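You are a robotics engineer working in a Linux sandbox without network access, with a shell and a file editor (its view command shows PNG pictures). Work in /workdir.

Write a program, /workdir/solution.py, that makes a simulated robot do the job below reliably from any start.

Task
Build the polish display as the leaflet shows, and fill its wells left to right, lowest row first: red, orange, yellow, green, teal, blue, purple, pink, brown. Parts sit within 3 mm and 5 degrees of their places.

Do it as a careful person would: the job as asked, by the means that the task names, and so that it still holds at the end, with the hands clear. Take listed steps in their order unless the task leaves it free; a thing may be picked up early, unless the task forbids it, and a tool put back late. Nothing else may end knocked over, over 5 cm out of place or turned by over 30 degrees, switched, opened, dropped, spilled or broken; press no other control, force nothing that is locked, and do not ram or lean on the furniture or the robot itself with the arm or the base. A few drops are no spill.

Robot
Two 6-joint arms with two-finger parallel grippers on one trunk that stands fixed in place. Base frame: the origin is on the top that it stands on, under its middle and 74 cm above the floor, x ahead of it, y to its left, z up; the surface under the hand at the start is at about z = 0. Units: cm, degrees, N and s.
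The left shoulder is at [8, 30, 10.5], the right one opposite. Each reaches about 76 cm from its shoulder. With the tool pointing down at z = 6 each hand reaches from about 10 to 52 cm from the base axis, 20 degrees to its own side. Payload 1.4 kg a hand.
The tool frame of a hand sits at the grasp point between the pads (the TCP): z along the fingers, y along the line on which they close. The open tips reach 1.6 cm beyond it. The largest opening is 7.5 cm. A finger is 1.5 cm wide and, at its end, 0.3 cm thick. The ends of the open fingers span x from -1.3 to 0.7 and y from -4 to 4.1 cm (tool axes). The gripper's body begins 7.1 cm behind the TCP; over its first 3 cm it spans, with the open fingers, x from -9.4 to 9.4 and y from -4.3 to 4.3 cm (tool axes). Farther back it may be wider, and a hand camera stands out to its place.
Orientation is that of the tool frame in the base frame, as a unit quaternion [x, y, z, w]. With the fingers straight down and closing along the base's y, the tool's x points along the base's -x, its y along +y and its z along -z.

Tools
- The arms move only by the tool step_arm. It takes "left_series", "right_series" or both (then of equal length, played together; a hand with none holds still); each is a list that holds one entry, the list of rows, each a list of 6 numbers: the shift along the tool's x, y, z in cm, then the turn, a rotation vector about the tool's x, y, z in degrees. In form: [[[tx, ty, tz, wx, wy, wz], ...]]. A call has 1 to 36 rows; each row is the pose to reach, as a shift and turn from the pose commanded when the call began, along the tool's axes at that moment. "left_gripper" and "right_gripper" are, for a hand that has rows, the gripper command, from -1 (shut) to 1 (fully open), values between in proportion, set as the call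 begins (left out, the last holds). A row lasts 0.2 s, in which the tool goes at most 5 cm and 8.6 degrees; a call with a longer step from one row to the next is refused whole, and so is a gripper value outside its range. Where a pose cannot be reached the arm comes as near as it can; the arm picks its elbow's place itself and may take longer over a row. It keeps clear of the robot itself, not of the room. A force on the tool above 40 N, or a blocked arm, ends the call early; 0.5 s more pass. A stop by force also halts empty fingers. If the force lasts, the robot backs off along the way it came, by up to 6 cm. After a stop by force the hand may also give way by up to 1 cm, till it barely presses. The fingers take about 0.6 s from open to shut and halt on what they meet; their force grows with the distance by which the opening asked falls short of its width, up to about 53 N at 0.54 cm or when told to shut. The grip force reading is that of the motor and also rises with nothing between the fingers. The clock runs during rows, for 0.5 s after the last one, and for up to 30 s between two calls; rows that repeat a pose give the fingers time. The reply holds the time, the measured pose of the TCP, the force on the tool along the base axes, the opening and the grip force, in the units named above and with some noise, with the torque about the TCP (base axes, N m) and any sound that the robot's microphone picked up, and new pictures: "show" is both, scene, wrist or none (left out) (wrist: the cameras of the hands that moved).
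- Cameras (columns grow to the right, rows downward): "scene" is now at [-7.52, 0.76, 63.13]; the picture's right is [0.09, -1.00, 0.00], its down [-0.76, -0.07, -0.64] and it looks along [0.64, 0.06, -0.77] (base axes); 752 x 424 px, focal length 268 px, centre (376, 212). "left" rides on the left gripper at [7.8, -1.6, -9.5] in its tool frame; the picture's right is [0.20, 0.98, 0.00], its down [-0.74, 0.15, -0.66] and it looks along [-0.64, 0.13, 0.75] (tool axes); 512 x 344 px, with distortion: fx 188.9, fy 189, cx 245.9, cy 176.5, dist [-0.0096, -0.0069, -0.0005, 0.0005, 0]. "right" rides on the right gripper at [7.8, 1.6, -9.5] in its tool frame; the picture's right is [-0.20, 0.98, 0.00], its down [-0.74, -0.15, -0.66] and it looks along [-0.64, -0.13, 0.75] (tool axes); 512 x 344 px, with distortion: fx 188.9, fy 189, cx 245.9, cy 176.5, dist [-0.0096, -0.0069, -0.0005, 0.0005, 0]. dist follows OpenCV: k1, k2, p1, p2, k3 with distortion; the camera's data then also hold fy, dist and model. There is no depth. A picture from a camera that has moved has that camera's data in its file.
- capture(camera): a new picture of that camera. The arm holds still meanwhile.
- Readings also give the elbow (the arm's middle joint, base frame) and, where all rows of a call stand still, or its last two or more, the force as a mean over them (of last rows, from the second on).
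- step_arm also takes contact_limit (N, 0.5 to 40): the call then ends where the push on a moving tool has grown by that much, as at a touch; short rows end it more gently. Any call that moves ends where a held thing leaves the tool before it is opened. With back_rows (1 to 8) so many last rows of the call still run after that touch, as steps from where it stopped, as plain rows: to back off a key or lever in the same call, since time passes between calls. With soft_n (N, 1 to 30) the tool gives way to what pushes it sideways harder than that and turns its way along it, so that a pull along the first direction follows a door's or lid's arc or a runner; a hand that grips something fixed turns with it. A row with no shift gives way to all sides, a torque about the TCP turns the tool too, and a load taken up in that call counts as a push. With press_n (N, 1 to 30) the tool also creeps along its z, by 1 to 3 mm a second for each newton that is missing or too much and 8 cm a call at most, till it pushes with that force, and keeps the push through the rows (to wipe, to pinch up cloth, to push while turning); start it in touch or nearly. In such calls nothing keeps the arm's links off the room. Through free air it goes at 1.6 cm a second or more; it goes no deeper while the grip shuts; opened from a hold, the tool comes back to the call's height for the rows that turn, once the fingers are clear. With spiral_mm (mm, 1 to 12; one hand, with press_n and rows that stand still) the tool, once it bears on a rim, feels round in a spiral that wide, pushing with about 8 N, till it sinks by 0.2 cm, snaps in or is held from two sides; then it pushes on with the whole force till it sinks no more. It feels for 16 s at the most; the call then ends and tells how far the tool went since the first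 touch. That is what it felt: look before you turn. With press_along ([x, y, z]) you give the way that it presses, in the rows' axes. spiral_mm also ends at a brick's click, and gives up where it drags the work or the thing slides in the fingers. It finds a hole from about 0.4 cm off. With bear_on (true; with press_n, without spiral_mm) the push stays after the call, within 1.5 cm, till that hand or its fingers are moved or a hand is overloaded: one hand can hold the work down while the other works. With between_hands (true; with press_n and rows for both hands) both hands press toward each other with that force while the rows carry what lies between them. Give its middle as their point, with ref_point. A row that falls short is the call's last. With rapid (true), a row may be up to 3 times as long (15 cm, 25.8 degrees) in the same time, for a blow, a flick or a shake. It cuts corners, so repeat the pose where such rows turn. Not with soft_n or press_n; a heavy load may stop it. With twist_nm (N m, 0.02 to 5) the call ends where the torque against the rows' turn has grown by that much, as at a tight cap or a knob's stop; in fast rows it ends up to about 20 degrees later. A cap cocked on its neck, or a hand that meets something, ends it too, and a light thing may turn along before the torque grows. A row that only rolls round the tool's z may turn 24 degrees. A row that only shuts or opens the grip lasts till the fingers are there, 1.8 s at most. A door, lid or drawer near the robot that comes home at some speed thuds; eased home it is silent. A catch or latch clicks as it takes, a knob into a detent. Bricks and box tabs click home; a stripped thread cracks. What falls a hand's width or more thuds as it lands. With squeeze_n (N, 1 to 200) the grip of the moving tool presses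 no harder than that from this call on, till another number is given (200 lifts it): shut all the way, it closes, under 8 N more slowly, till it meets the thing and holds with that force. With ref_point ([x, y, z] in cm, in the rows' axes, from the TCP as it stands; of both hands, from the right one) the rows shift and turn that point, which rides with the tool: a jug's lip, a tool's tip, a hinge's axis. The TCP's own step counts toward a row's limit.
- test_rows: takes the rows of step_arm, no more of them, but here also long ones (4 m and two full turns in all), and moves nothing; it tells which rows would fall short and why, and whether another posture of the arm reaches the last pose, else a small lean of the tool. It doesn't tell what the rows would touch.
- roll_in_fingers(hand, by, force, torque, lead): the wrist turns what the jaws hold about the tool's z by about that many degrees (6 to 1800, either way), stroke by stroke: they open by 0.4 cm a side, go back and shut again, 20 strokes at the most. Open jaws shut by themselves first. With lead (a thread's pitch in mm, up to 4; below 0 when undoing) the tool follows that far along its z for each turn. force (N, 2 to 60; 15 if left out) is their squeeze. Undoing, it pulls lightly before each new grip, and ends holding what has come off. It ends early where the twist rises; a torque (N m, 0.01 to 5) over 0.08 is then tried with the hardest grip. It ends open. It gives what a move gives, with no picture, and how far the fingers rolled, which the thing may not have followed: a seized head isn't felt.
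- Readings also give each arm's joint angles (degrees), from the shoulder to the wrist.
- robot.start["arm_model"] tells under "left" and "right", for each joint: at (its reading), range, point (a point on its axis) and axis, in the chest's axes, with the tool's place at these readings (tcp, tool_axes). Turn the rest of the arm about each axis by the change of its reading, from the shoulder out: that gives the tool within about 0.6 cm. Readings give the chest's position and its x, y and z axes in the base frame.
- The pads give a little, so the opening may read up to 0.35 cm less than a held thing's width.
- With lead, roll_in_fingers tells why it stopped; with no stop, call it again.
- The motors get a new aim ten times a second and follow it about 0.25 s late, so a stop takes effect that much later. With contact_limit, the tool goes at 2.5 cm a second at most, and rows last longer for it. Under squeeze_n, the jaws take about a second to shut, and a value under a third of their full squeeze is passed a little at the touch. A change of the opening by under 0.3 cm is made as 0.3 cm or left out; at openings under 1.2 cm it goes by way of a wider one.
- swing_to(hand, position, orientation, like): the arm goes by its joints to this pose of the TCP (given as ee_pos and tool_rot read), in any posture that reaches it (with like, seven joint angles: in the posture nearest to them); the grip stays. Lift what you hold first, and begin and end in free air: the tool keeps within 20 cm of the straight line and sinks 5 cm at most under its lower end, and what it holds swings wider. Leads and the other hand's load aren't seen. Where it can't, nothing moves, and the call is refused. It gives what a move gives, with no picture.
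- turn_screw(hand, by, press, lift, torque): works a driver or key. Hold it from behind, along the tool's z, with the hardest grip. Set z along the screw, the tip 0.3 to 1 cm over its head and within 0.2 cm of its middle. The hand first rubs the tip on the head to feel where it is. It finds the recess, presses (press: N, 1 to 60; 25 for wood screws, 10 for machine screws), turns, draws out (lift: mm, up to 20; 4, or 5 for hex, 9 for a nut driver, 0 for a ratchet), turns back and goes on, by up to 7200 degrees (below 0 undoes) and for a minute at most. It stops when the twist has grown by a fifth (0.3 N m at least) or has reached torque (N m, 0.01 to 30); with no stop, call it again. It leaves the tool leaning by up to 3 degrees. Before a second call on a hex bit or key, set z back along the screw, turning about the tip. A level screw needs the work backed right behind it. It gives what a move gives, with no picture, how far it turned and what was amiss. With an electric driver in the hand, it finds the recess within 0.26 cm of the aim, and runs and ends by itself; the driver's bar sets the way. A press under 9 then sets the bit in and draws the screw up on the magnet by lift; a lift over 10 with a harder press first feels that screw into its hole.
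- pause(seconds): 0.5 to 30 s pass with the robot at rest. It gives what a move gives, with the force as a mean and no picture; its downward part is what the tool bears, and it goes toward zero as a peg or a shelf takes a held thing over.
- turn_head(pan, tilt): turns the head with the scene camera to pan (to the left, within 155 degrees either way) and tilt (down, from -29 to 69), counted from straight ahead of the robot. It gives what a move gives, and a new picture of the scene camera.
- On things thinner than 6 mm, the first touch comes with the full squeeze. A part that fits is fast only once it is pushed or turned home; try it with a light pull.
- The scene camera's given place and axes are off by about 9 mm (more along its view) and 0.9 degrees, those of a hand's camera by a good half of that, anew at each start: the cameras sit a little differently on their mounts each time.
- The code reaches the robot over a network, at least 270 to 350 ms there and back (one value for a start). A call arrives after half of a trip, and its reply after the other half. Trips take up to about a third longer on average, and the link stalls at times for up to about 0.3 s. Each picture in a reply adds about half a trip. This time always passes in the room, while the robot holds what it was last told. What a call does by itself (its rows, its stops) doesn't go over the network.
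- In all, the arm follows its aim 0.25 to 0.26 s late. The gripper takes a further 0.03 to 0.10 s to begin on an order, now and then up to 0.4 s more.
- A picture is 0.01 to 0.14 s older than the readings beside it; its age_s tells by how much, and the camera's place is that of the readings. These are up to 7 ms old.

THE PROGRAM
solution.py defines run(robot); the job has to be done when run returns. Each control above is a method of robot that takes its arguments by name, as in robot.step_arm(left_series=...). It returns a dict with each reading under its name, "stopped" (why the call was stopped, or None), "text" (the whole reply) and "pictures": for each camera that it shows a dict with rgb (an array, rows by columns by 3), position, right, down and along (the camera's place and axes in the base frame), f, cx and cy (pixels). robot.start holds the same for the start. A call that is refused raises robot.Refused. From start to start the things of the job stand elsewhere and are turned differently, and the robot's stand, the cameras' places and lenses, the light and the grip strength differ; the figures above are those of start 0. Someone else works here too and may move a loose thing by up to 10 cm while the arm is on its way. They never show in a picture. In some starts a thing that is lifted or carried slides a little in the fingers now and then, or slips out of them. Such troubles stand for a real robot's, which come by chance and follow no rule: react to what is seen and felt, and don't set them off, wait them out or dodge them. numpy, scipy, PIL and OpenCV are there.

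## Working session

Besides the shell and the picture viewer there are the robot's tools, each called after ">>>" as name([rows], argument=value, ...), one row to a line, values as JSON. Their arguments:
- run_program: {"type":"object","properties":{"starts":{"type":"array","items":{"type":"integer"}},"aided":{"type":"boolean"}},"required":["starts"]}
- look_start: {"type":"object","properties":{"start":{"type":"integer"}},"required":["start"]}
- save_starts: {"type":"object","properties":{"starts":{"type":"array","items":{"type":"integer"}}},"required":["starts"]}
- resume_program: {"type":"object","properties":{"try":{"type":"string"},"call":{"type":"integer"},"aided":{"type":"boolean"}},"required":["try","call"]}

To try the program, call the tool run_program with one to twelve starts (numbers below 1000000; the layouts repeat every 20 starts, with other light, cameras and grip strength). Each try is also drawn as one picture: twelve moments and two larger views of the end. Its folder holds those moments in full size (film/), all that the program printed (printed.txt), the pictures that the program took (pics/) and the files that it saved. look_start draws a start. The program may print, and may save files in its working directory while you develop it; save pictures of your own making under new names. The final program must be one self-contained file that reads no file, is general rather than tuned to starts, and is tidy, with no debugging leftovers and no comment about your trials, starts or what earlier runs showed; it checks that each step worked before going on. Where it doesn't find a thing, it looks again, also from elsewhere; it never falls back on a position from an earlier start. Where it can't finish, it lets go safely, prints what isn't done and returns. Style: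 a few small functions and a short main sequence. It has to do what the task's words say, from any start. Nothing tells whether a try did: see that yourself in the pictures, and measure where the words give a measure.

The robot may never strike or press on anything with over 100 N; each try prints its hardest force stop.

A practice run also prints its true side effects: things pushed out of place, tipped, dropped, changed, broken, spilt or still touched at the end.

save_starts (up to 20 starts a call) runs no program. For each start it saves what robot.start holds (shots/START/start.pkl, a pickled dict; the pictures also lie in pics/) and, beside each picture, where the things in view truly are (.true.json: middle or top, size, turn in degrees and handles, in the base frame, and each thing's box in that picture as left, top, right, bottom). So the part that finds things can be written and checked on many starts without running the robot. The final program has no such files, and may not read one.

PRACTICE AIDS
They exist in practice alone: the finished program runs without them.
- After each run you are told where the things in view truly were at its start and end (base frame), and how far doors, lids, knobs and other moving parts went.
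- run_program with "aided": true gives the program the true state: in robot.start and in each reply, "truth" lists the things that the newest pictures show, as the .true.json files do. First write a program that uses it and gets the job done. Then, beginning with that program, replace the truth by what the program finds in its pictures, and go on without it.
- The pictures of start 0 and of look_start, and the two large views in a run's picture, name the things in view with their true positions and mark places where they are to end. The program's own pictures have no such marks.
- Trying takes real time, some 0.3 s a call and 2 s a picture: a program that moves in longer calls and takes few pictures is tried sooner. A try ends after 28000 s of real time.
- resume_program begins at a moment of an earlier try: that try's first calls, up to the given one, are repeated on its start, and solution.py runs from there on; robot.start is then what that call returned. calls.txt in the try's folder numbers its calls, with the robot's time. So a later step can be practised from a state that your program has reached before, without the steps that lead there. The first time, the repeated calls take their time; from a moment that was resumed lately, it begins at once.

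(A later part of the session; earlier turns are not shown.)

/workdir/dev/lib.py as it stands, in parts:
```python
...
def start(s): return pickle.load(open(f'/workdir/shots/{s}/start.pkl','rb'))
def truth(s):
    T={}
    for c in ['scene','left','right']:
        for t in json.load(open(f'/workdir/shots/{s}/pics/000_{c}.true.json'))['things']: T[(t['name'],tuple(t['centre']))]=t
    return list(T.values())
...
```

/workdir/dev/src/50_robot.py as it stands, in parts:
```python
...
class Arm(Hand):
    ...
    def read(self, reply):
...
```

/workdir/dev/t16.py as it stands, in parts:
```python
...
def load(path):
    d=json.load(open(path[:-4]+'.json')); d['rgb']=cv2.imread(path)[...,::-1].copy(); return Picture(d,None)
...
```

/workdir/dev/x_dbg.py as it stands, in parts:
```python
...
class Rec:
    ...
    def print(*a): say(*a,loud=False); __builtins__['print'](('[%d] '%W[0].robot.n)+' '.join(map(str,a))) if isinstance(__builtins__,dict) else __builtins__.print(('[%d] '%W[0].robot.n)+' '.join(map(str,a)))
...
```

```bash
cd /workdir && timeout 500 python3 dev/t61.py 043_start26:292:yellow 043_start26:509:brown; grep -n "def joint_room" -B60 -A12 dev/src/40_world.py | sed -n 1,130p
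```

```text
043_start26:292:yellow
yellow bottle [ 54.5 -18.2   1.2] in foot [ 23.  -28.9   1.3] up [-1.    0.   -0.02] low -0.1 ([54.6, -18.4, 1.3], 91) [34.95 -1.94 95.95]
  left pickable 0 direct 0 reach 198 room 0
     c1.4/135@(-0.2,-0.5,4.4) jr 7 room -1.81 k0 [-58.  79. -66. -80.  43. -58.] [(-1.81, 'palm', 'table'), (-1.68, 'cam', 'leaflet0'), (-1.58, 'cam', 'table')]
     c1.4/105@(-0.3,-0.7,4.7) jr -18 room -1.84 k0 [-59.  87. -90. -22.  65. -23.] [(-1.84, 'palm', 'table'), (-1.47, 'f-', 'table'), (-0.49, 'upper', 'orange bottle9')]
     c1.4/135@(-0.5,-0.2,4.4) jr -18 room -1.93 k0 [-50.  79. -90. -36.  12. -20.] [(-3.65, 'j5', 'other'), (-3.44, 'fore', 'other'), (-1.97, 'wrist', 'other')]
     c1.4/105@(-0.1,-0.2,4.8) jr -18 room -1.98 k0 [-59.  87. -90. -23.  65. -24.] [(-1.98, 'palm', 'table'), (-1.61, 'f-', 'table'), (-0.66, 'upper', 'orange bottle9')]
  right pickable 0 direct 0 reach 201 room 5
     6.4/90@(-0.6,-0.4,3.2) jr 47 room 0.12 k0 [ 11.  34. -17. -45.  13.  20.] [(0.12, 'f-', 'table'), (0.31, 'f+', 'table'), (0.61, 'f+', 'leaflet0')]
     6.4/90@(-0.9,-0.5,3.2) jr 46 room 0.11 k1 [ 11.  33. -17. -43.  13.  21.] [(0.11, 'f+', 'leaflet0'), (0.7, 'f+', 'yellow bottle10'), (0.7, 'f-', 'yellow bottle10')]
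     6.4/90@(-0.7,-0.2,3.2) jr 16 room -0.13 k6 [ 12.  45. -51.  -7.   7.  21.] [(-0.13, 'f+', 'leaflet0'), (0.02, 'palm', 'leaflet0'), (0.62, 'upper', 'brown bottle16')]
     6.4/90@(-1.0,-0.3,3.2) jr 15 room -0.15 k6 [ 12.  44. -51.  -7.   7.  21.] [(-0.15, 'f+', 'leaflet0'), (0.08, 'palm', 'leaflet0'), (0.63, 'upper', 'brown bottle16')]
  plan None 2s
043_start26:509:brown
brown bottle [ 13.5 -33.6   3.3] in foot [-18.4 -43.2   3.2] up [0.01 0.02 1.  ] low 0.1 None [ 45.75 -11.54  35.49]
  left pickable 0 direct 0 reach 100 room 1
     c1.4/15@(-0.1,0.0,5.1) jr -18 room -1.62 k0 [-81.  77. -90.  26.  -8.  23.] [(-2.21, 'fore', 'other'), (-1.56, 'f+', 'table'), (-1.49, 'f-', 'table')]
     c1.4/60@(-0.2,-0.6,5.3) jr -18 room -1.29 k0 [-69.  84. -90. -15. -59. 115.] [(-2.52, 'fore', 'other'), (-2.02, 'f+', 'other'), (-0.73, 'palm', 'table')]
     c1.4/0@(-0.0,0.0,5.7) jr -18 room -1.74 k0 [-82.  74. -90.  16.  -2.  26.] [(-2.08, 'fore', 'other'), (-1.49, 'palm', 'other'), (-0.97, 'j5', 'other')]
     c1.4/0@(-0.0,0.0,5.7) jr -18 room -1.53 k0 [-81.  73. -90.  16.  -2.  47.] [(-2.2, 'fore', 'other'), (-0.93, 'palm', 'other'), (-0.46, 'f+', 'table')]
  right pickable 0 direct 0 reach 279 room 0
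     2.6/60@(-1.3,0.0,2.3) jr 3 room -3.51 k0 [-33.  37.  20.   4.   1.  -2.] [(-3.45, 'palm', 'table'), (-3.06, 'j5', 'table'), (-2.54, 'f+', 'table')]
     2.6/60@(-1.0,0.0,2.1) jr 4 room -3.95 k0 [-33.  37.  21.   3.   1.  -2.] [(-3.64, 'palm', 'table'), (-3.26, 'j5', 'table'), (-2.74, 'f+', 'table')]
     2.6/60@(-1.3,0.0,3.2) jr 2 room -4.10 k0 [-33.  35.  20.   5.   1.  -2.] [(-2.55, 'palm', 'table'), (-2.16, 'j5', 'table'), (-1.64, 'f+', 'table')]
     2.6/60@(-0.6,0.0,1.8) jr 5 room -4.53 k0 [-33.  37.  22.   2.   1.  -2.] [(-3.89, 'palm', 'table'), (-3.51, 'j5', 'table'), (-2.99, 'f+', 'table')]
  plan None 1s
135-    PLAY = np.array([.09, .05, .07, .1, .12, .18])
136-    MASSES = ((1, (0, 0, 13), 1.2), (2, (13, 0, 0), 1.), (3, (2, 0, -4), .4), (4, (0, 0, 0), .4), (6, (-3, 0, -9), .8))
137-
138-    def __init__(self, ground, side):
139-        self.filter, self.side = ground.filter, side
140-        self.stand = Frame(ground, shift(6, side * SHOULDER_Y), spread(.15, .2))
141-        self.errors = np.r_[np.zeros(6), self.SAG, np.zeros(6)]
142-        self.block = self.filter.add(self, np.r_[self.OFFSET, self.SAG * .6, self.PLAY])
143-        self.joints = None
144-
145-    def take(self, reading):
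146-        """Takes a new reading of the tool's pose; the play is drawn anew in the joints that have moved."""
147-        joints = solve_joints(reading, self.side)
148-        if self.joints is not None:
149-            self.shake(np.exp(-np.abs(joints - self.joints) / 2.5))
150-        self.reading, self.joints, self.mix = reading, joints, self.mixing(joints)
151-
152-    def shake(self, keep, size=1):
153-        """Keeps a share of the play in each joint and draws the rest anew, in a multiple of its usual size."""
154-        keep = np.r_[np.ones(12), keep]
155-        self.errors = self.errors * keep
156-        self.filter.fade(self.block, keep, np.r_[np.zeros(12), self.PLAY * size] * np.sqrt(1 - keep ** 2))
157-
158-    def mixing(self, joints):
159-        """The matrix that turns the errors into degrees at each joint."""
160-        frames, torques = chain(joints, self.side), np.zeros(6)
161-        for link, point, mass in self.MASSES:
162-            place = apply(frames[link], point)
163-            for j in range(min(link + 1, 6)):
164-                (x, y, _), axis = place - frames[j][:3, 3], frames[j][:3, :3] @ AXES[j]
165-                torques[j] += .098 * mass * (x * axis[1] - y * axis[0])
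166-        return np.hstack([np.eye(6), np.diag(torques), np.eye(6)])
167-
168-    def misplacement(self):
169-        return self.stand.pose() @ shift(-6, -self.side * SHOULDER_Y)
170-
171-    def true_joints(self):
172-        return self.joints + self.mix @ self.errors
173-
174-    def frames(self, joints=None):
175-        """The frames of the links and the tool, as they are or at other true joint angles."""
176-        return self.misplacement() @ np.array(chain(self.true_joints() if joints is None else joints, self.side))
177-
178-    def pose(self):
179-        return self.frames()[6]
180-
181-    def twists(self):
182-        frames = self.frames()[:6]
183-        axes = np.einsum('nij,nj->ni', frames[:, :3, :3], AXES)
184-        twists = self.stand.twists()
185-        twists[:, self.block] = np.c_[np.cross(frames[:, :3, 3], axes), axes].T @ self.mix * DEG
186-        return twists
187-
188-    def nudge(self, step):
189-        self.errors = self.errors + step
190-
191-    def solve(self, tools):
192-        """The true joint angles of true poses of the tool."""
193-        return solve_joints(inv(self.misplacement()) @ tools, self.side)
194-
195:    def joint_room(self, joints):
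196-        """Degrees left to the nearest joint limit, or to where the wrist comes over the shoulder and the arm would flip."""
197-        joints = joints - self.errors[:6]
198-        upper, fore, hand = np.moveaxis(np.cumsum(joints[..., 1:4], -1), -1, 0) * DEG
199-        out = UPPER_ARM * np.sin(upper) + FOREARM * np.cos(fore) - WRIST * np.sin(hand)
200-        return np.minimum(np.minimum(joints - JOINT_LOW, JOINT_HIGH - joints).min(-1), 3 * (out - 4))
201-
202-    def readings_at(self, joints):
203-        """The poses that the motors read at a series of true joint angles."""
204-        return chain(np.array([q - self.mixing(q) @ self.errors for q in joints]), self.side)[6]
```

```bash
cd /workdir && sed -n 85,136p dev/src/40_world.py; grep -n "def chain" -B14 -A45 dev/src/10_poses.py; sed -n 85,112p dev/src/20_shapes.py; python3 - <<'E'
import pickle
s=pickle.load(open('/workdir/shots/0/start.pkl','rb'))
for j in s['arm_model']['right']['joints'] if isinstance(s['arm_model']['right'],dict) and 'joints' in s['arm_model']['right'] else [s['arm_model']['right']]: print(j)
E
```

```text
        twists = self.parent.twists()
        twists[:, self.block] += adjoint(self.pose())
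        return twists

    def nudge(self, step):
        self.local = self.local @ to_pose(step)

    def doubt(self, deviations, axes=None):
        """The covariance of deviations along the axes of another pose."""
        lever = np.eye(6) if axes is None else adjoint(inv(self.pose()) @ axes)
        return lever @ np.diag(deviations ** 2) @ lever.T

    def loosen(self, deviations, axes=None):
        self.filter.covariance[self.block, self.block] += self.doubt(deviations, axes)

    def reset(self, parent, local, deviations):
        self.parent, self.local = parent, local
        self.filter.fade(self.block, 0, deviations)

    def attach(self, parent):
        """Lets the frame ride on another parent from where it is."""
        self.local, derivative, _ = self.filter.relation(self, parent)
        self.parent, covariance = parent, self.filter.covariance
        covariance[self.block] = derivative @ covariance
        covariance[:, self.block] = covariance @ derivative.T


class Thing(Frame):
    """A part. It lies on the ground, rides on the arm that holds it, or sits on its seat on the foot.
    One that is lost stays an obstacle at the place where it was last seen."""

    def __init__(self, ground, name, kind, tones):
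        super().__init__(ground, NOWHERE, spread(0, 0))
        self.name, self.kind, self.shape, self.tones = name, kind, kind.shape, tones
        self.found, self.seat, self.misses, self.tumbled, self.hint = False, None, 0, False, None

    def solids(self):
        return self.shape.planes @ inv(self.pose())

    def middle(self):
        return apply(self.pose(), self.shape.middle)

    def lowest(self):
        return apply(self.pose(), self.shape.balls[:, :3])[:, 2].min()


class Hand:
    """The true pose of a tool: its reading, with each joint off by an offset, a sag under weight and some play."""
    OFFSET = np.array([.7, .7, .9, 2., 2.2, 2.5])
    SAG = np.array([0, .03, .15, .2, .55, 1.])
    PLAY = np.array([.09, .05, .07, .1, .12, .18])
    MASSES = ((1, (0, 0, 13), 1.2), (2, (13, 0, 0), 1.), (3, (2, 0, -4), .4), (4, (0, 0, 0), .4), (6, (-3, 0, -9), .8))
88-
89-
90-# ---------------------------------------------------------------- the arms' build
91-
92-DOWN = turn(Y, 180)
93-UPPER_ARM, FOREARM, WRIST = 26.4, 25.23, 7.39
94-LINKS = (shift(6, 0, 10.5), shift(x=2), shift(z=UPPER_ARM), shift(x=FOREARM), shift(z=-WRIST), shift())
95-AXES = (Z, Y, Y, Y, X, Z)
96-TOOL = DOWN @ shift(4.4, 0, 16.64)
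97-JOINT_LOW = np.array([-130, -80, -72, -164.2, -88, -118])
98-JOINT_HIGH = np.array([130, 118, 71.2, 11.7, 88, 118])
99-SHOULDER_Y = 30.
100-
101-
102:def chain(joints, side):
103-    """The frames of the six links and of the tool; side is 1 for the left arm and -1 for the right."""
104-    frames = [shift(y=side * SHOULDER_Y)]
105-    for i, (link, axis) in enumerate(zip(LINKS, AXES)):
106-        frames.append(frames[-1] @ link @ turn(axis, joints[..., i]))
107-    return frames[1:] + [frames[-1] @ TOOL]
108-
109-
110-def solve_joints(tool, side):
111-    """The joint angles of a tool pose or an array of them; the arm is straight where it is out of reach."""
112-    wrist = tool @ inv(TOOL)
113-    x, y, z = np.moveaxis(wrist[..., :3, 3] - (6, side * SHOULDER_Y, 10.5), -1, 0)
114-    heading = np.arctan2(y, x)
115-    M = turn(Z, -heading / DEG) @ wrist
116-    lean = np.arctan2(M[..., 0, 2], M[..., 2, 2])
117-    x, z = np.hypot(x, y) - 2 + WRIST * np.sin(lean), z + WRIST * np.cos(lean)
118-    bend = np.arccos(np.clip((x * x + z * z - UPPER_ARM ** 2 - FOREARM ** 2) / (2 * UPPER_ARM * FOREARM), -1, 1))
119-    shoulder = np.arctan2(x, z) - np.arctan2(FOREARM * np.sin(bend), UPPER_ARM + FOREARM * np.cos(bend))
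120-    elbow = bend - np.pi / 2
121-    return np.stack([heading, shoulder, elbow, lean - shoulder - elbow, -np.arcsin(np.clip(M[..., 1, 2], -1, 1)),
122-                     np.arctan2(M[..., 1, 0], M[..., 1, 1])], -1) / DEG
123-
124-
STEPS = ((-9.2, -7.4, 2.1, -8.4, .8, 3.4), (-7.4, -2.4, 3.5, -4.9, 2., 4.8), (-2.4, 2.6, 7., .1, 2., 8.3),
         (2.6, 7.6, 10.5, 5.1, 2., 11.8), (7.6, 9.2, 18.8, 8.4, .8, 20.1))
PANEL_BOXES = [b for front, back, height, x, length, top in STEPS for b in (
    box((front, back), .8, (0, height)), box((x - length / 2, x + length / 2), .8, (height, top)))]
BOTTLE_BODY, BOTTLE_CAP = box(2.6, 2.6, (0, BOTTLE_SHOULDER)), box(1.4, 1.4, (BOTTLE_SHOULDER, 6.4))
POLE, RACK = box((-9, 2.5), 7, (0, 70)), box(21, 5.6, (-1, 1.8))
WALLS = box((35, 99), 300, 200), box(300, (57, 99), 200)  # behind and to the left of the foot's middle

FOOT = Shape([box(20, 22, (0, FOOT_TOP))],
             [rim(0, 0, 20, 22, FOOT_TOP, False, .6, .8), edge((-9.24, -4.5, FOOT_TOP), (-9.24, 4.5, FOOT_TOP), Z, -X, rim=1, step=.6)]
             + [rim(0, y, 18.44, .84, FOOT_TOP, True, step=.4) for y in (-SLOT_Y, SLOT_Y)])
LEAFLET = Shape([box(30, 43, (-.4, 0))], [rim(0, 0, 30, 43, 0, False, .6, 1.)])
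PANEL = Shape(PANEL_BOXES, [outline(PANEL_BOXES, gloss=.25)])
WELL_RIMS = np.vstack([rim(0, y, 2.68, 2.68, SHELF_TOP, True, step=.4) for y in WELL_Y])
SHELF_RIMS = [[rim(0, 0, 4.2, 20.6, z, False, .3, .5, face)] + [rim(0, y, 2.06, .86, z, True, face=face) for y in (-SLOT_Y, SLOT_Y)]
              for z, face in ((SHELF_TOP, Z), (0, -Z))]
SHELF = Shape([box(4.2, 20.6, (0, SHELF_TOP))], [*SHELF_RIMS[0], WELL_RIMS], SHELF_RIMS[1])
RAIL = Shape([box(1.6, 20.6, (0, 1.8))], [outline([box(1.6, 20.6, (0, 1.8))], .08, .1)])
HEADER = Shape([box(1.6, 20.6, (0, 3.6))], [outline([box(1.6, 20.6, (0, 3.6))], .08, .3)])
BOTTLE = Shape([BOTTLE_BODY, BOTTLE_CAP], [outline([BOTTLE_BODY], .33, .36, .2), cylinder(.7, BOTTLE_SHOULDER + .3, 6.4, 1)])

# The finger on the tool's +y side, with its inner face at y = 0: its sections from tip to root, each as z, the
# far and the near x, and the inner and the outer y; and the line that its camera sees around it.
FINGER_SECTIONS = np.array([(1.55, -.6, .6, 0, .27), (-1.2, -3.3, .6, 0, .75), (-5, -8, .7, .3, 2.4), (-7.1, -9.4, .7, .3, 2.4)])
FINGER_LINE = np.array([(-3.27, .1, -1.5), (-.6, 0, 1.55), (.6, 0, 1.52), (.6, .27, 1.52), (.6, .75, -1.17), (.6, 2, -4.2)])
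FULL_OPENING = 7.5


{'at': [0.21, 24.93, 0.0, 72.73, 82.2, 89.84, 0.65], 'range': [[-148.0, 173.0], [-88.0, 118.0], [0.0, 0.0], [2.0, 175.0], [-88.0, 88.0], [2.0, 178.0], [-118.0, 118.0]], 'point': [[6.0, -30.0, -4.09], [8.0, -29.99, 0.0], [8.0, -29.99, 0.0], [19.13, -29.95, 23.94], [44.21, -29.85, 26.62], [48.18, -29.84, 19.23], [44.24, -29.85, 15.69]], 'axis': [[0.0, 0.0, 1.0], [-0.0037, 1.0, 0.0], [0.0, 0.0, 0.0], [-0.0037, 1.0, 0.0], [-0.0037, 1.0, 0.0], [-1.0, -0.0037, -0.0024], [0.0024, 0.0029, -1.0]], 'slides': [False, False, False, False, False, False, False], 'tcp': [39.87, -29.78, 2.58], 'tool_axes': [[-1.0, 0.0076, -0.0024], [0.0076, 1.0, 0.0029], [0.0024, 0.0029, -1.0]]}
```

```bash
cd /workdir && cat dev/fake.py dev/all.sh dev/t54.py; ls runs | tail -20; ls shots | tr '\n' ' '
```

```text
# offline kinematic stand-in: python3 dev/fake.py layouts...
exec(open('/workdir/dev/lib.py').read())
import traceback
def tpose(t,shape):
    if shape is BOTTLE and t['tilt']>45:
        return shift(*t['centre'])@turn(Z,t['yaw']+RANDOM.choice([0,90,180,270]))@turn(Y,90)@shift(z=-3.2)
    return shift(*t['centre'])@turn(Z,t['yaw']+90)@shift(z=-t['size'][2]/2)
LY=0
class Fake:
    Refused=KeyboardInterrupt
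    def __init__(s,n):
        s.start=start(n); s.T={a:tool_pose(s.start,a) for a in ('left','right')}; s.w={'left':7.5,'right':7.5}; s.calls=0; s.rows=0; s.gw=0; s.pics=0
    def step_arm(s,**k):
        s.calls+=1
        for a in s.T:
            if a+'_series' in k:
                rows=np.array(k[a+'_series'][0]); assert 0<len(rows)<=36,len(rows); s.rows+=len(rows); s.pics+='show' in k
                P=[np.eye(4)]+[to_pose(r*spread(1,1)) for r in rows]
                for A,B in zip(P,P[1:]): g=gap(A,B); assert g[0]<=5 and g[1]<=8.6,g
                s.T[a]=s.T[a]@P[-1]
            if a+'_gripper' in k: s.w[a]=3.75*(k[a+'_gripper']+1) or s.gw
        r={'pictures':{},'stopped':None}
        for a in s.T: r.update({a+'_ee_pos':s.T[a][:3,3],a+'_tool_rot':Rotation.from_matrix(s.T[a][:3,:3]).as_quat(),a+'_width':s.w[a]})
        return r
def survey(w):
    T=truth(w.n); used=[]
    key={'foot':'foot','side panel':'panel','shelf':'shelf','rail':'rail','header':'header'}
    for th in w.things:
        if th.kind is LEAFLETS: continue
        c=[t for t in T if key.get(th.name,th.name.split()[0]+' gel') in t['name'] and t not in used]
        if c: used.append(c[0]); P=tpose(c[0],th.shape)
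        elif th.name=='header':
            p=min((t for t in w.things if t.kind is PANELS),key=lambda t:t.local[1,3]); P=p.local@shift(0,-5,-.1)@turn(Z,90)
        elif th.name=='side panel': P=w.things[2].local@shift(y=5.4)
        elif th.name=='rail':
            p=min((t for t in w.things if t.kind is PANELS),key=lambda t:t.local[1,3]); P=p.local@shift(0,-9.6,-.1)@turn(Z,90)
        else: print('missing',th.name); P=shift(20,-8-3*len(used)%9,0)
        th.reset(w.ground,P,spread(.01,.1)); th.found=True
    F=w.foot.pose(); L=w.things[0]; L.reset(w.ground,F@shift(25,-2,13.3)@turn(Y,-60),spread(0,0)); L.found=True
    for a in w.arms:
        a.move(shift(0,-2*a.side,6)@a.pose()@turn(Y,-20)); travel(a,REST[a.side])
def search(w): w.stale=False
World.observe=lambda s,t=None,g=0:(1,100)
_ci=close_in
def close_in(arm,thing,grip):
    arm.world.robot.gw=grip['width']; _ci(arm,thing,grip); G=grip['pose']
    LOG.append('%s%s%.1f/%d@%.0f'%(arm.name[0].upper(),'' if grip['flat'] else 'c',grip['width'],round(np.degrees(np.arccos(-G[2,2]))),G[1,3]))
if __name__=='__main__':
  for n in map(int,sys.argv[1:]):
    t0=time.time(); rb=Fake(n); w=World(rb); w.n=n; steps=list_steps(w); out=[]
    try:
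        survey(w)
        for things,seat in steps:
            LOG=[]; install(w,things,seat); out.append(things[0].name[:3]+':'+'>'.join(LOG))
    except Trouble as e: out.append('FAIL '+str(e))
    print(n,'%ds'%(time.time()-t0),rb.calls,'calls',rb.pics,'pics',' '.join(out),flush=True)
#!/bin/bash
export OMP_NUM_THREADS=1 OPENBLAS_NUM_THREADS=1; cd /workdir
(timeout 560 python3 dev/fake.py 0 2 4 6 8 10 12 14 16 18 > /tmp/f0.txt 2>&1 &  timeout 560 python3 dev/fake.py 1 3 5 7 9 11 13 15 17 19 > /tmp/f1.txt 2>&1; wait)
cat /tmp/f0.txt /tmp/f1.txt | uniq -c | sed 's/@-\?0//g; s/^ *1 //; s/Trying again: //' | cut -c1-330
import sys
A=sys.argv[1:]; sys.argv=sys.argv[:1]
exec(open('/workdir/dev/why.py').read())
def setup(n,colour):
    rb=Fake(n); w=World(rb); w.n=n; steps=list_steps(w); survey(w)
    for things,seat in steps:
        t=next(t for t in things if t.seat is None)
        if t.name.startswith(colour): return w,t,seat
        t.seat=seat; t.reset(w.foot,seat,spread(0,0))
for a in A:
    n,colour=a.split(':'); w,t,seat=setup(int(n),colour); m=t.middle(); out=[]; t0=time.time()
    for yaw in range(0,360,20):
        t.reset(w.ground,shift(*m)@turn(Z,yaw+3)@turn(Y,90)@shift(z=-3.2),spread(0,0))
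        if clearance([(t.shape,t.pose()[None])],w.solids([t],floor=-9))[0]<.2: out.append('#'); continue
        p=plan_pick(w,t,seat); out.append('%s%.1f'%(p[0].name[0],p[1]['width']) if p else '---')
    print(a,m.round(0),' '.join(out),'%.0fs'%(time.time()-t0),flush=True)
039_start13
039_start14
039_start16
039_start18
040_start20
040_start21
040_start23
040_start25
041_start26
041_start30
041_start31
041_start32
042_start26
042_start30
042_start35
042_start37
043_start26
043_start30
043_start35
043_start37
0 1 10 11 12 13 14 15 16 17 18 19 2 3 4 5 6 7 8 9 
```

```bash
cd /workdir && python3 - <<'E'
exec(open('/workdir/dev/lib.py').read())
for n in range(20):
    T=truth(n); B=[t for t in T if ' gel' in t['name']]
    f=[t for t in T if 'foot' in t['name']]
    print(n,'foot',f and f[0]['centre'][:2],len(B),' '.join('%s%s(%.0f,%.0f)'%(t['name'][:2],'L' if t['tilt']>45 else '',*t['centre'][:2]) for t in B))
E
grep -n "brown" runs/043_start26/log.txt | head; grep -n "brown" runs/041_start26/log.txt | head -3; ls runs | grep -E "start(6|26|46)\b"; grep -n -i "brown" runs/026_start6*/*.txt | head
```

```text
0 foot [34.3, 9.0] 9 sq(37,-24) sq(31,-31) sq(50,-25) sq(39,-30) sq(16,-13) sq(42,-24) sqL(53,-38) sq(32,-24) sq(25,-20)
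1 foot [37.9, 15.2] 9 sqL(55,-26) sq(32,-25) sq(48,-19) sqL(48,-32) sq(20,-11) sq(42,-19) sq(37,-25) sq(32,-19) sq(14,-16)
2 foot [38.4, 5.7] 9 sqL(55,-40) sq(32,-35) sq(50,-28) sq(42,-35) sq(18,-17) sq(42,-29) sq(37,-35) sq(32,-29) sq(26,-41)
3 foot [38.8, 16.1] 9 sq(36,-15) sq(31,-22) sq(52,-14) sq(45,-22) sq(25,-25) sq(41,-15) sqL(34,-28) sq(31,-16) sq(13,-10)
4 foot [37.6, 4.8] 8 sq(37,-29) sq(32,-35) sq(48,-29) sq(42,-35) sq(21,-21) sq(42,-29) sqL(56,-33) sq(32,-29)
5 foot [35.3, 1.4] 9 sq(37,-29) sq(32,-36) sqL(55,-30) sqL(48,-43) sq(16,-20) sq(45,-30) sq(37,-36) sq(32,-30) sq(18,-33)
6 foot [31.2, 10.0] 8 sq(30,-24) sq(25,-30) sqL(48,-18) sq(47,-34) sq(18,-17) sq(39,-30) sq(31,-30) sq(25,-24)
7 foot [35.5, 14.3] 9 sq(37,-19) sq(32,-25) sqL(55,-29) sq(44,-27) sq(17,-14) sq(42,-19) sq(37,-25) sq(32,-19) sq(9,-17)
8 foot [32.5, 12.2] 9 sqL(50,-17) sqL(36,-36) sq(43,-24) sq(38,-30) sq(25,-40) sq(38,-24) sqL(51,-31) sq(30,-24) sq(13,-15)
9 foot [37.5, 15.7] 9 sqL(55,-11) sq(32,-25) sq(49,-28) sq(42,-25) sq(13,-18) sq(42,-19) sq(37,-25) sq(32,-19) sq(15,-11)
10 foot [37.9, 22.7] 9 sq(42,-10) sq(32,-15) sqL(50,-23) sqL(55,-11) sq(17,0) sq(39,-18) sq(44,-18) sq(32,-9) sq(7,-7)
11 foot [36.6, 14.2] 9 sq(36,-18) sq(30,-24) sq(47,-29) sqL(56,-14) sq(30,-31) sq(46,-23) sq(36,-24) sq(30,-17) sq(18,-14)
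12 foot [31.1, 8.1] 9 sq(32,-24) sqL(28,-38) sqL(50,-18) sq(45,-27) sq(16,-14) sq(39,-23) sqL(47,-38) sq(27,-24) sqL(15,-23)
13 foot [37.4, 13.4] 9 sq(37,-19) sq(32,-25) sqL(56,-20) sqL(49,-33) sq(20,-8) sq(42,-19) sq(40,-28) sq(32,-19) sq(19,-14)
14 foot [36.0, 12.4] 9 sq(37,-19) sq(36,-26) sq(48,-19) sq(42,-25) sq(15,-22) sq(50,-27) sqL(57,-13) sqL(24,-31) sq(20,-22)
15 foot [34.6, 4.0] 9 sq(48,-33) sq(31,-34) sq(47,-28) sq(42,-34) sqL(19,-18) sq(40,-28) sq(37,-34) sq(31,-28) sq(14,-25)
16 foot [34.9, 8.1] 9 sq(37,-24) sqL(38,-39) sq(43,-31) sqL(56,-32) sq(20,-35) sq(44,-24) sq(47,-10) sq(32,-24) sq(15,-13)
17 foot [38.2, 16.0] 9 sq(37,-19) sq(32,-25) sqL(43,-33) sq(49,-27) sq(20,-18) sq(38,-27) sq(50,-18) sq(32,-19) sq(12,-12)
18 foot [36.8, 10.7] 9 sqL(56,-14) sqL(28,-38) sqL(56,-28) sqL(40,-38) sq(16,-14) sq(39,-28) sqL(46,-37) sq(32,-24) sq(21,-35)
19 foot [38.0, 12.4] 9 sq(37,-19) sq(32,-25) sq(45,-20) sq(48,-26) sqL(18,-18) sq(48,-12) sqL(36,-33) sq(32,-19) sq(15,-15)
18:[5]   detect brown bottle hint [ 30.05 -24.44   3.53]  1.0s
31:[6]   detect brown bottle hint [ 30.78 -25.13   3.6 ]  1.3s
45:[8]   detect brown bottle hint [ 31.06 -30.76   3.46]  1.1s
53:[10]   detect brown bottle hint [ 31.1  -30.83   3.27]  1.4s
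61:[13]   detect brown bottle hint [ 31.2  -30.65   3.26]  2.6s
66:[15]   detect brown bottle hint [ 13.83 -33.49   3.89]  1.8s
68:[17]   detect brown bottle hint [ 13.56 -33.62   3.06]  4.4s
70:[19]   detect brown bottle FOUND T[13.4, -33.6, 3.2] y-124 t0 d[-0.38 -0.16  0.05] t0  1.4s
770:[509] Trying again: no grip fits the brown bottle.
774:[509] Trying again: no grip fits the brown bottle.
18:[5]   detect brown bottle hint [ 30.04 -24.48   3.63]  0.6s
31:[6]   detect brown bottle hint [ 30.79 -25.13   3.67]  1.2s
45:[8]   detect brown bottle hint [ 30.94 -30.68   3.67]  1.0s
026_start6
041_start26
042_start26
043_start26
runs/026_start6/log.txt:18:[5]   detect brown bottle hint [ 29.71 -24.71   3.49]  1.3s
runs/026_start6/log.txt:31:[6]   detect brown bottle hint [ 30.58 -25.14   3.5 ]  1.4s
runs/026_start6/log.txt:45:[8]   detect brown bottle FOUND T[13.4, -33.6, 3.2] y-124 t0 d[17.27  9.1   0.37] t0  2.9s
```

>>> look_start(start=6)

```text
clock: 0.0
left_ee_pos: [39.9, 29.76, 11.3]
left_tool_rot: [-0.001, 1.0, -0.002, 0.003]
left_wrist_force: [0.2, 0.6, -0.1]
left_torque: [-0.02, -0.02, 0.01]
left_width: 7.5
left_finger_force: 0.1
left_joint angles: [0.3, 24.6, 0.0, 77.3, 77.8, 89.8, 0.4]
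left_elbow: [19.01, 29.9, 34.49]
right_ee_pos: [39.92, -29.8, 13.05]
right_tool_rot: [0.002, 1.0, 0.002, 0.002]
right_wrist_force: [0.4, -1.4, 0.2]
right_torque: [0.01, -0.03, 0.02]
right_width: 7.5
right_finger_force: 0.0
right_joint angles: [0.2, 24.9, 0.0, 72.8, 82.0, 89.8, 0.4]
right_elbow: [19.1, -29.91, 34.39]
chest position: [0.01, 0.01, 10.5]
chest axes: [[1.0, 0.0, 0.0], [0.0, 1.0, 0.0], [0.0, 0.0, 1.0]]
head pan, tilt: [5.2, 58.2]
pictures: runs/044_start6/pics/000_scene.png, runs/044_start6/pics/000_right.png, runs/044_start6/pics/000_left.png
```

View /workdir/runs/044_start6/pics/000_scene.png

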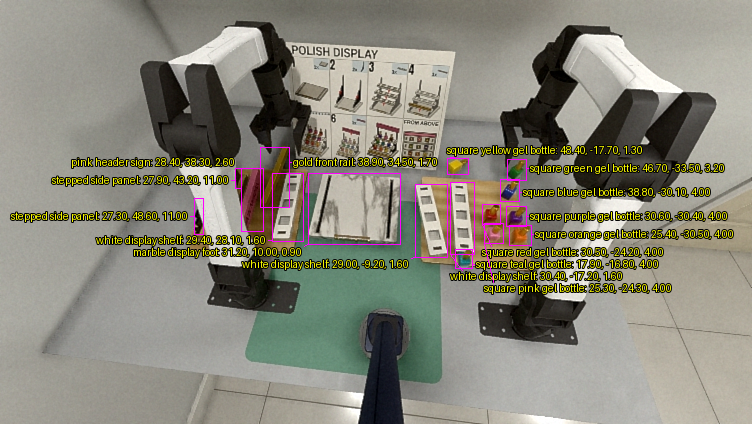

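```bash
cd /workdir && ls runs/043_start26 | head -30; cat dev/sh.py; python3 dev/sh.py 043_start26 2 1 d017 d019
```

```text
calls.txt
d005_scene.jpg
d008_left.jpg
d010_right.jpg
d013_left.jpg
d015_right.jpg
d017_left.jpg
d019_right.jpg
d021_left.jpg
d023_left.jpg
d025_left.jpg
d032_left.jpg
d032_right.jpg
d034_left.jpg
d034_right.jpg
d036_left.jpg
d036_right.jpg
d038_left.jpg
d038_right.jpg
d047_left.jpg
d047_right.jpg
d049_left.jpg
d049_right.jpg
d051_left.jpg
d051_right.jpg
d053_left.jpg
d053_right.jpg
d061_left.jpg
d061_right.jpg
d063_left.jpg
import sys,cv2,numpy as np,glob
# sh.py rundir cols scale prefix[:x0,y0,x1,y1] ...
run,cols,scale=glob.glob('/workdir/runs/'+sys.argv[1]+'*')[0],int(sys.argv[2]),float(sys.argv[3]); ims=[]
for a in sys.argv[4:]:
    pat,*crop=a.split(':')
    for f in sorted(glob.glob(run+'/'+pat+'*')):
        im=cv2.imread(f)
        if crop: x0,y0,x1,y1=map(int,crop[0].split(',')); im=im[y0:y1,x0:x1]
        ims.append(cv2.resize(im,None,fx=scale,fy=scale,interpolation=cv2.INTER_AREA if scale<1 else cv2.INTER_CUBIC))
h=max(i.shape[0] for i in ims); w=max(i.shape[1] for i in ims)
ims=[cv2.copyMakeBorder(i,0,h-i.shape[0],0,w-i.shape[1],0) for i in ims]
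while len(ims)%cols: ims.append(ims[0]*0)
cv2.imwrite('/workdir/pics/a.png',np.vstack([np.hstack(ims[i:i+cols]) for i in range(0,len(ims),cols)]))
```

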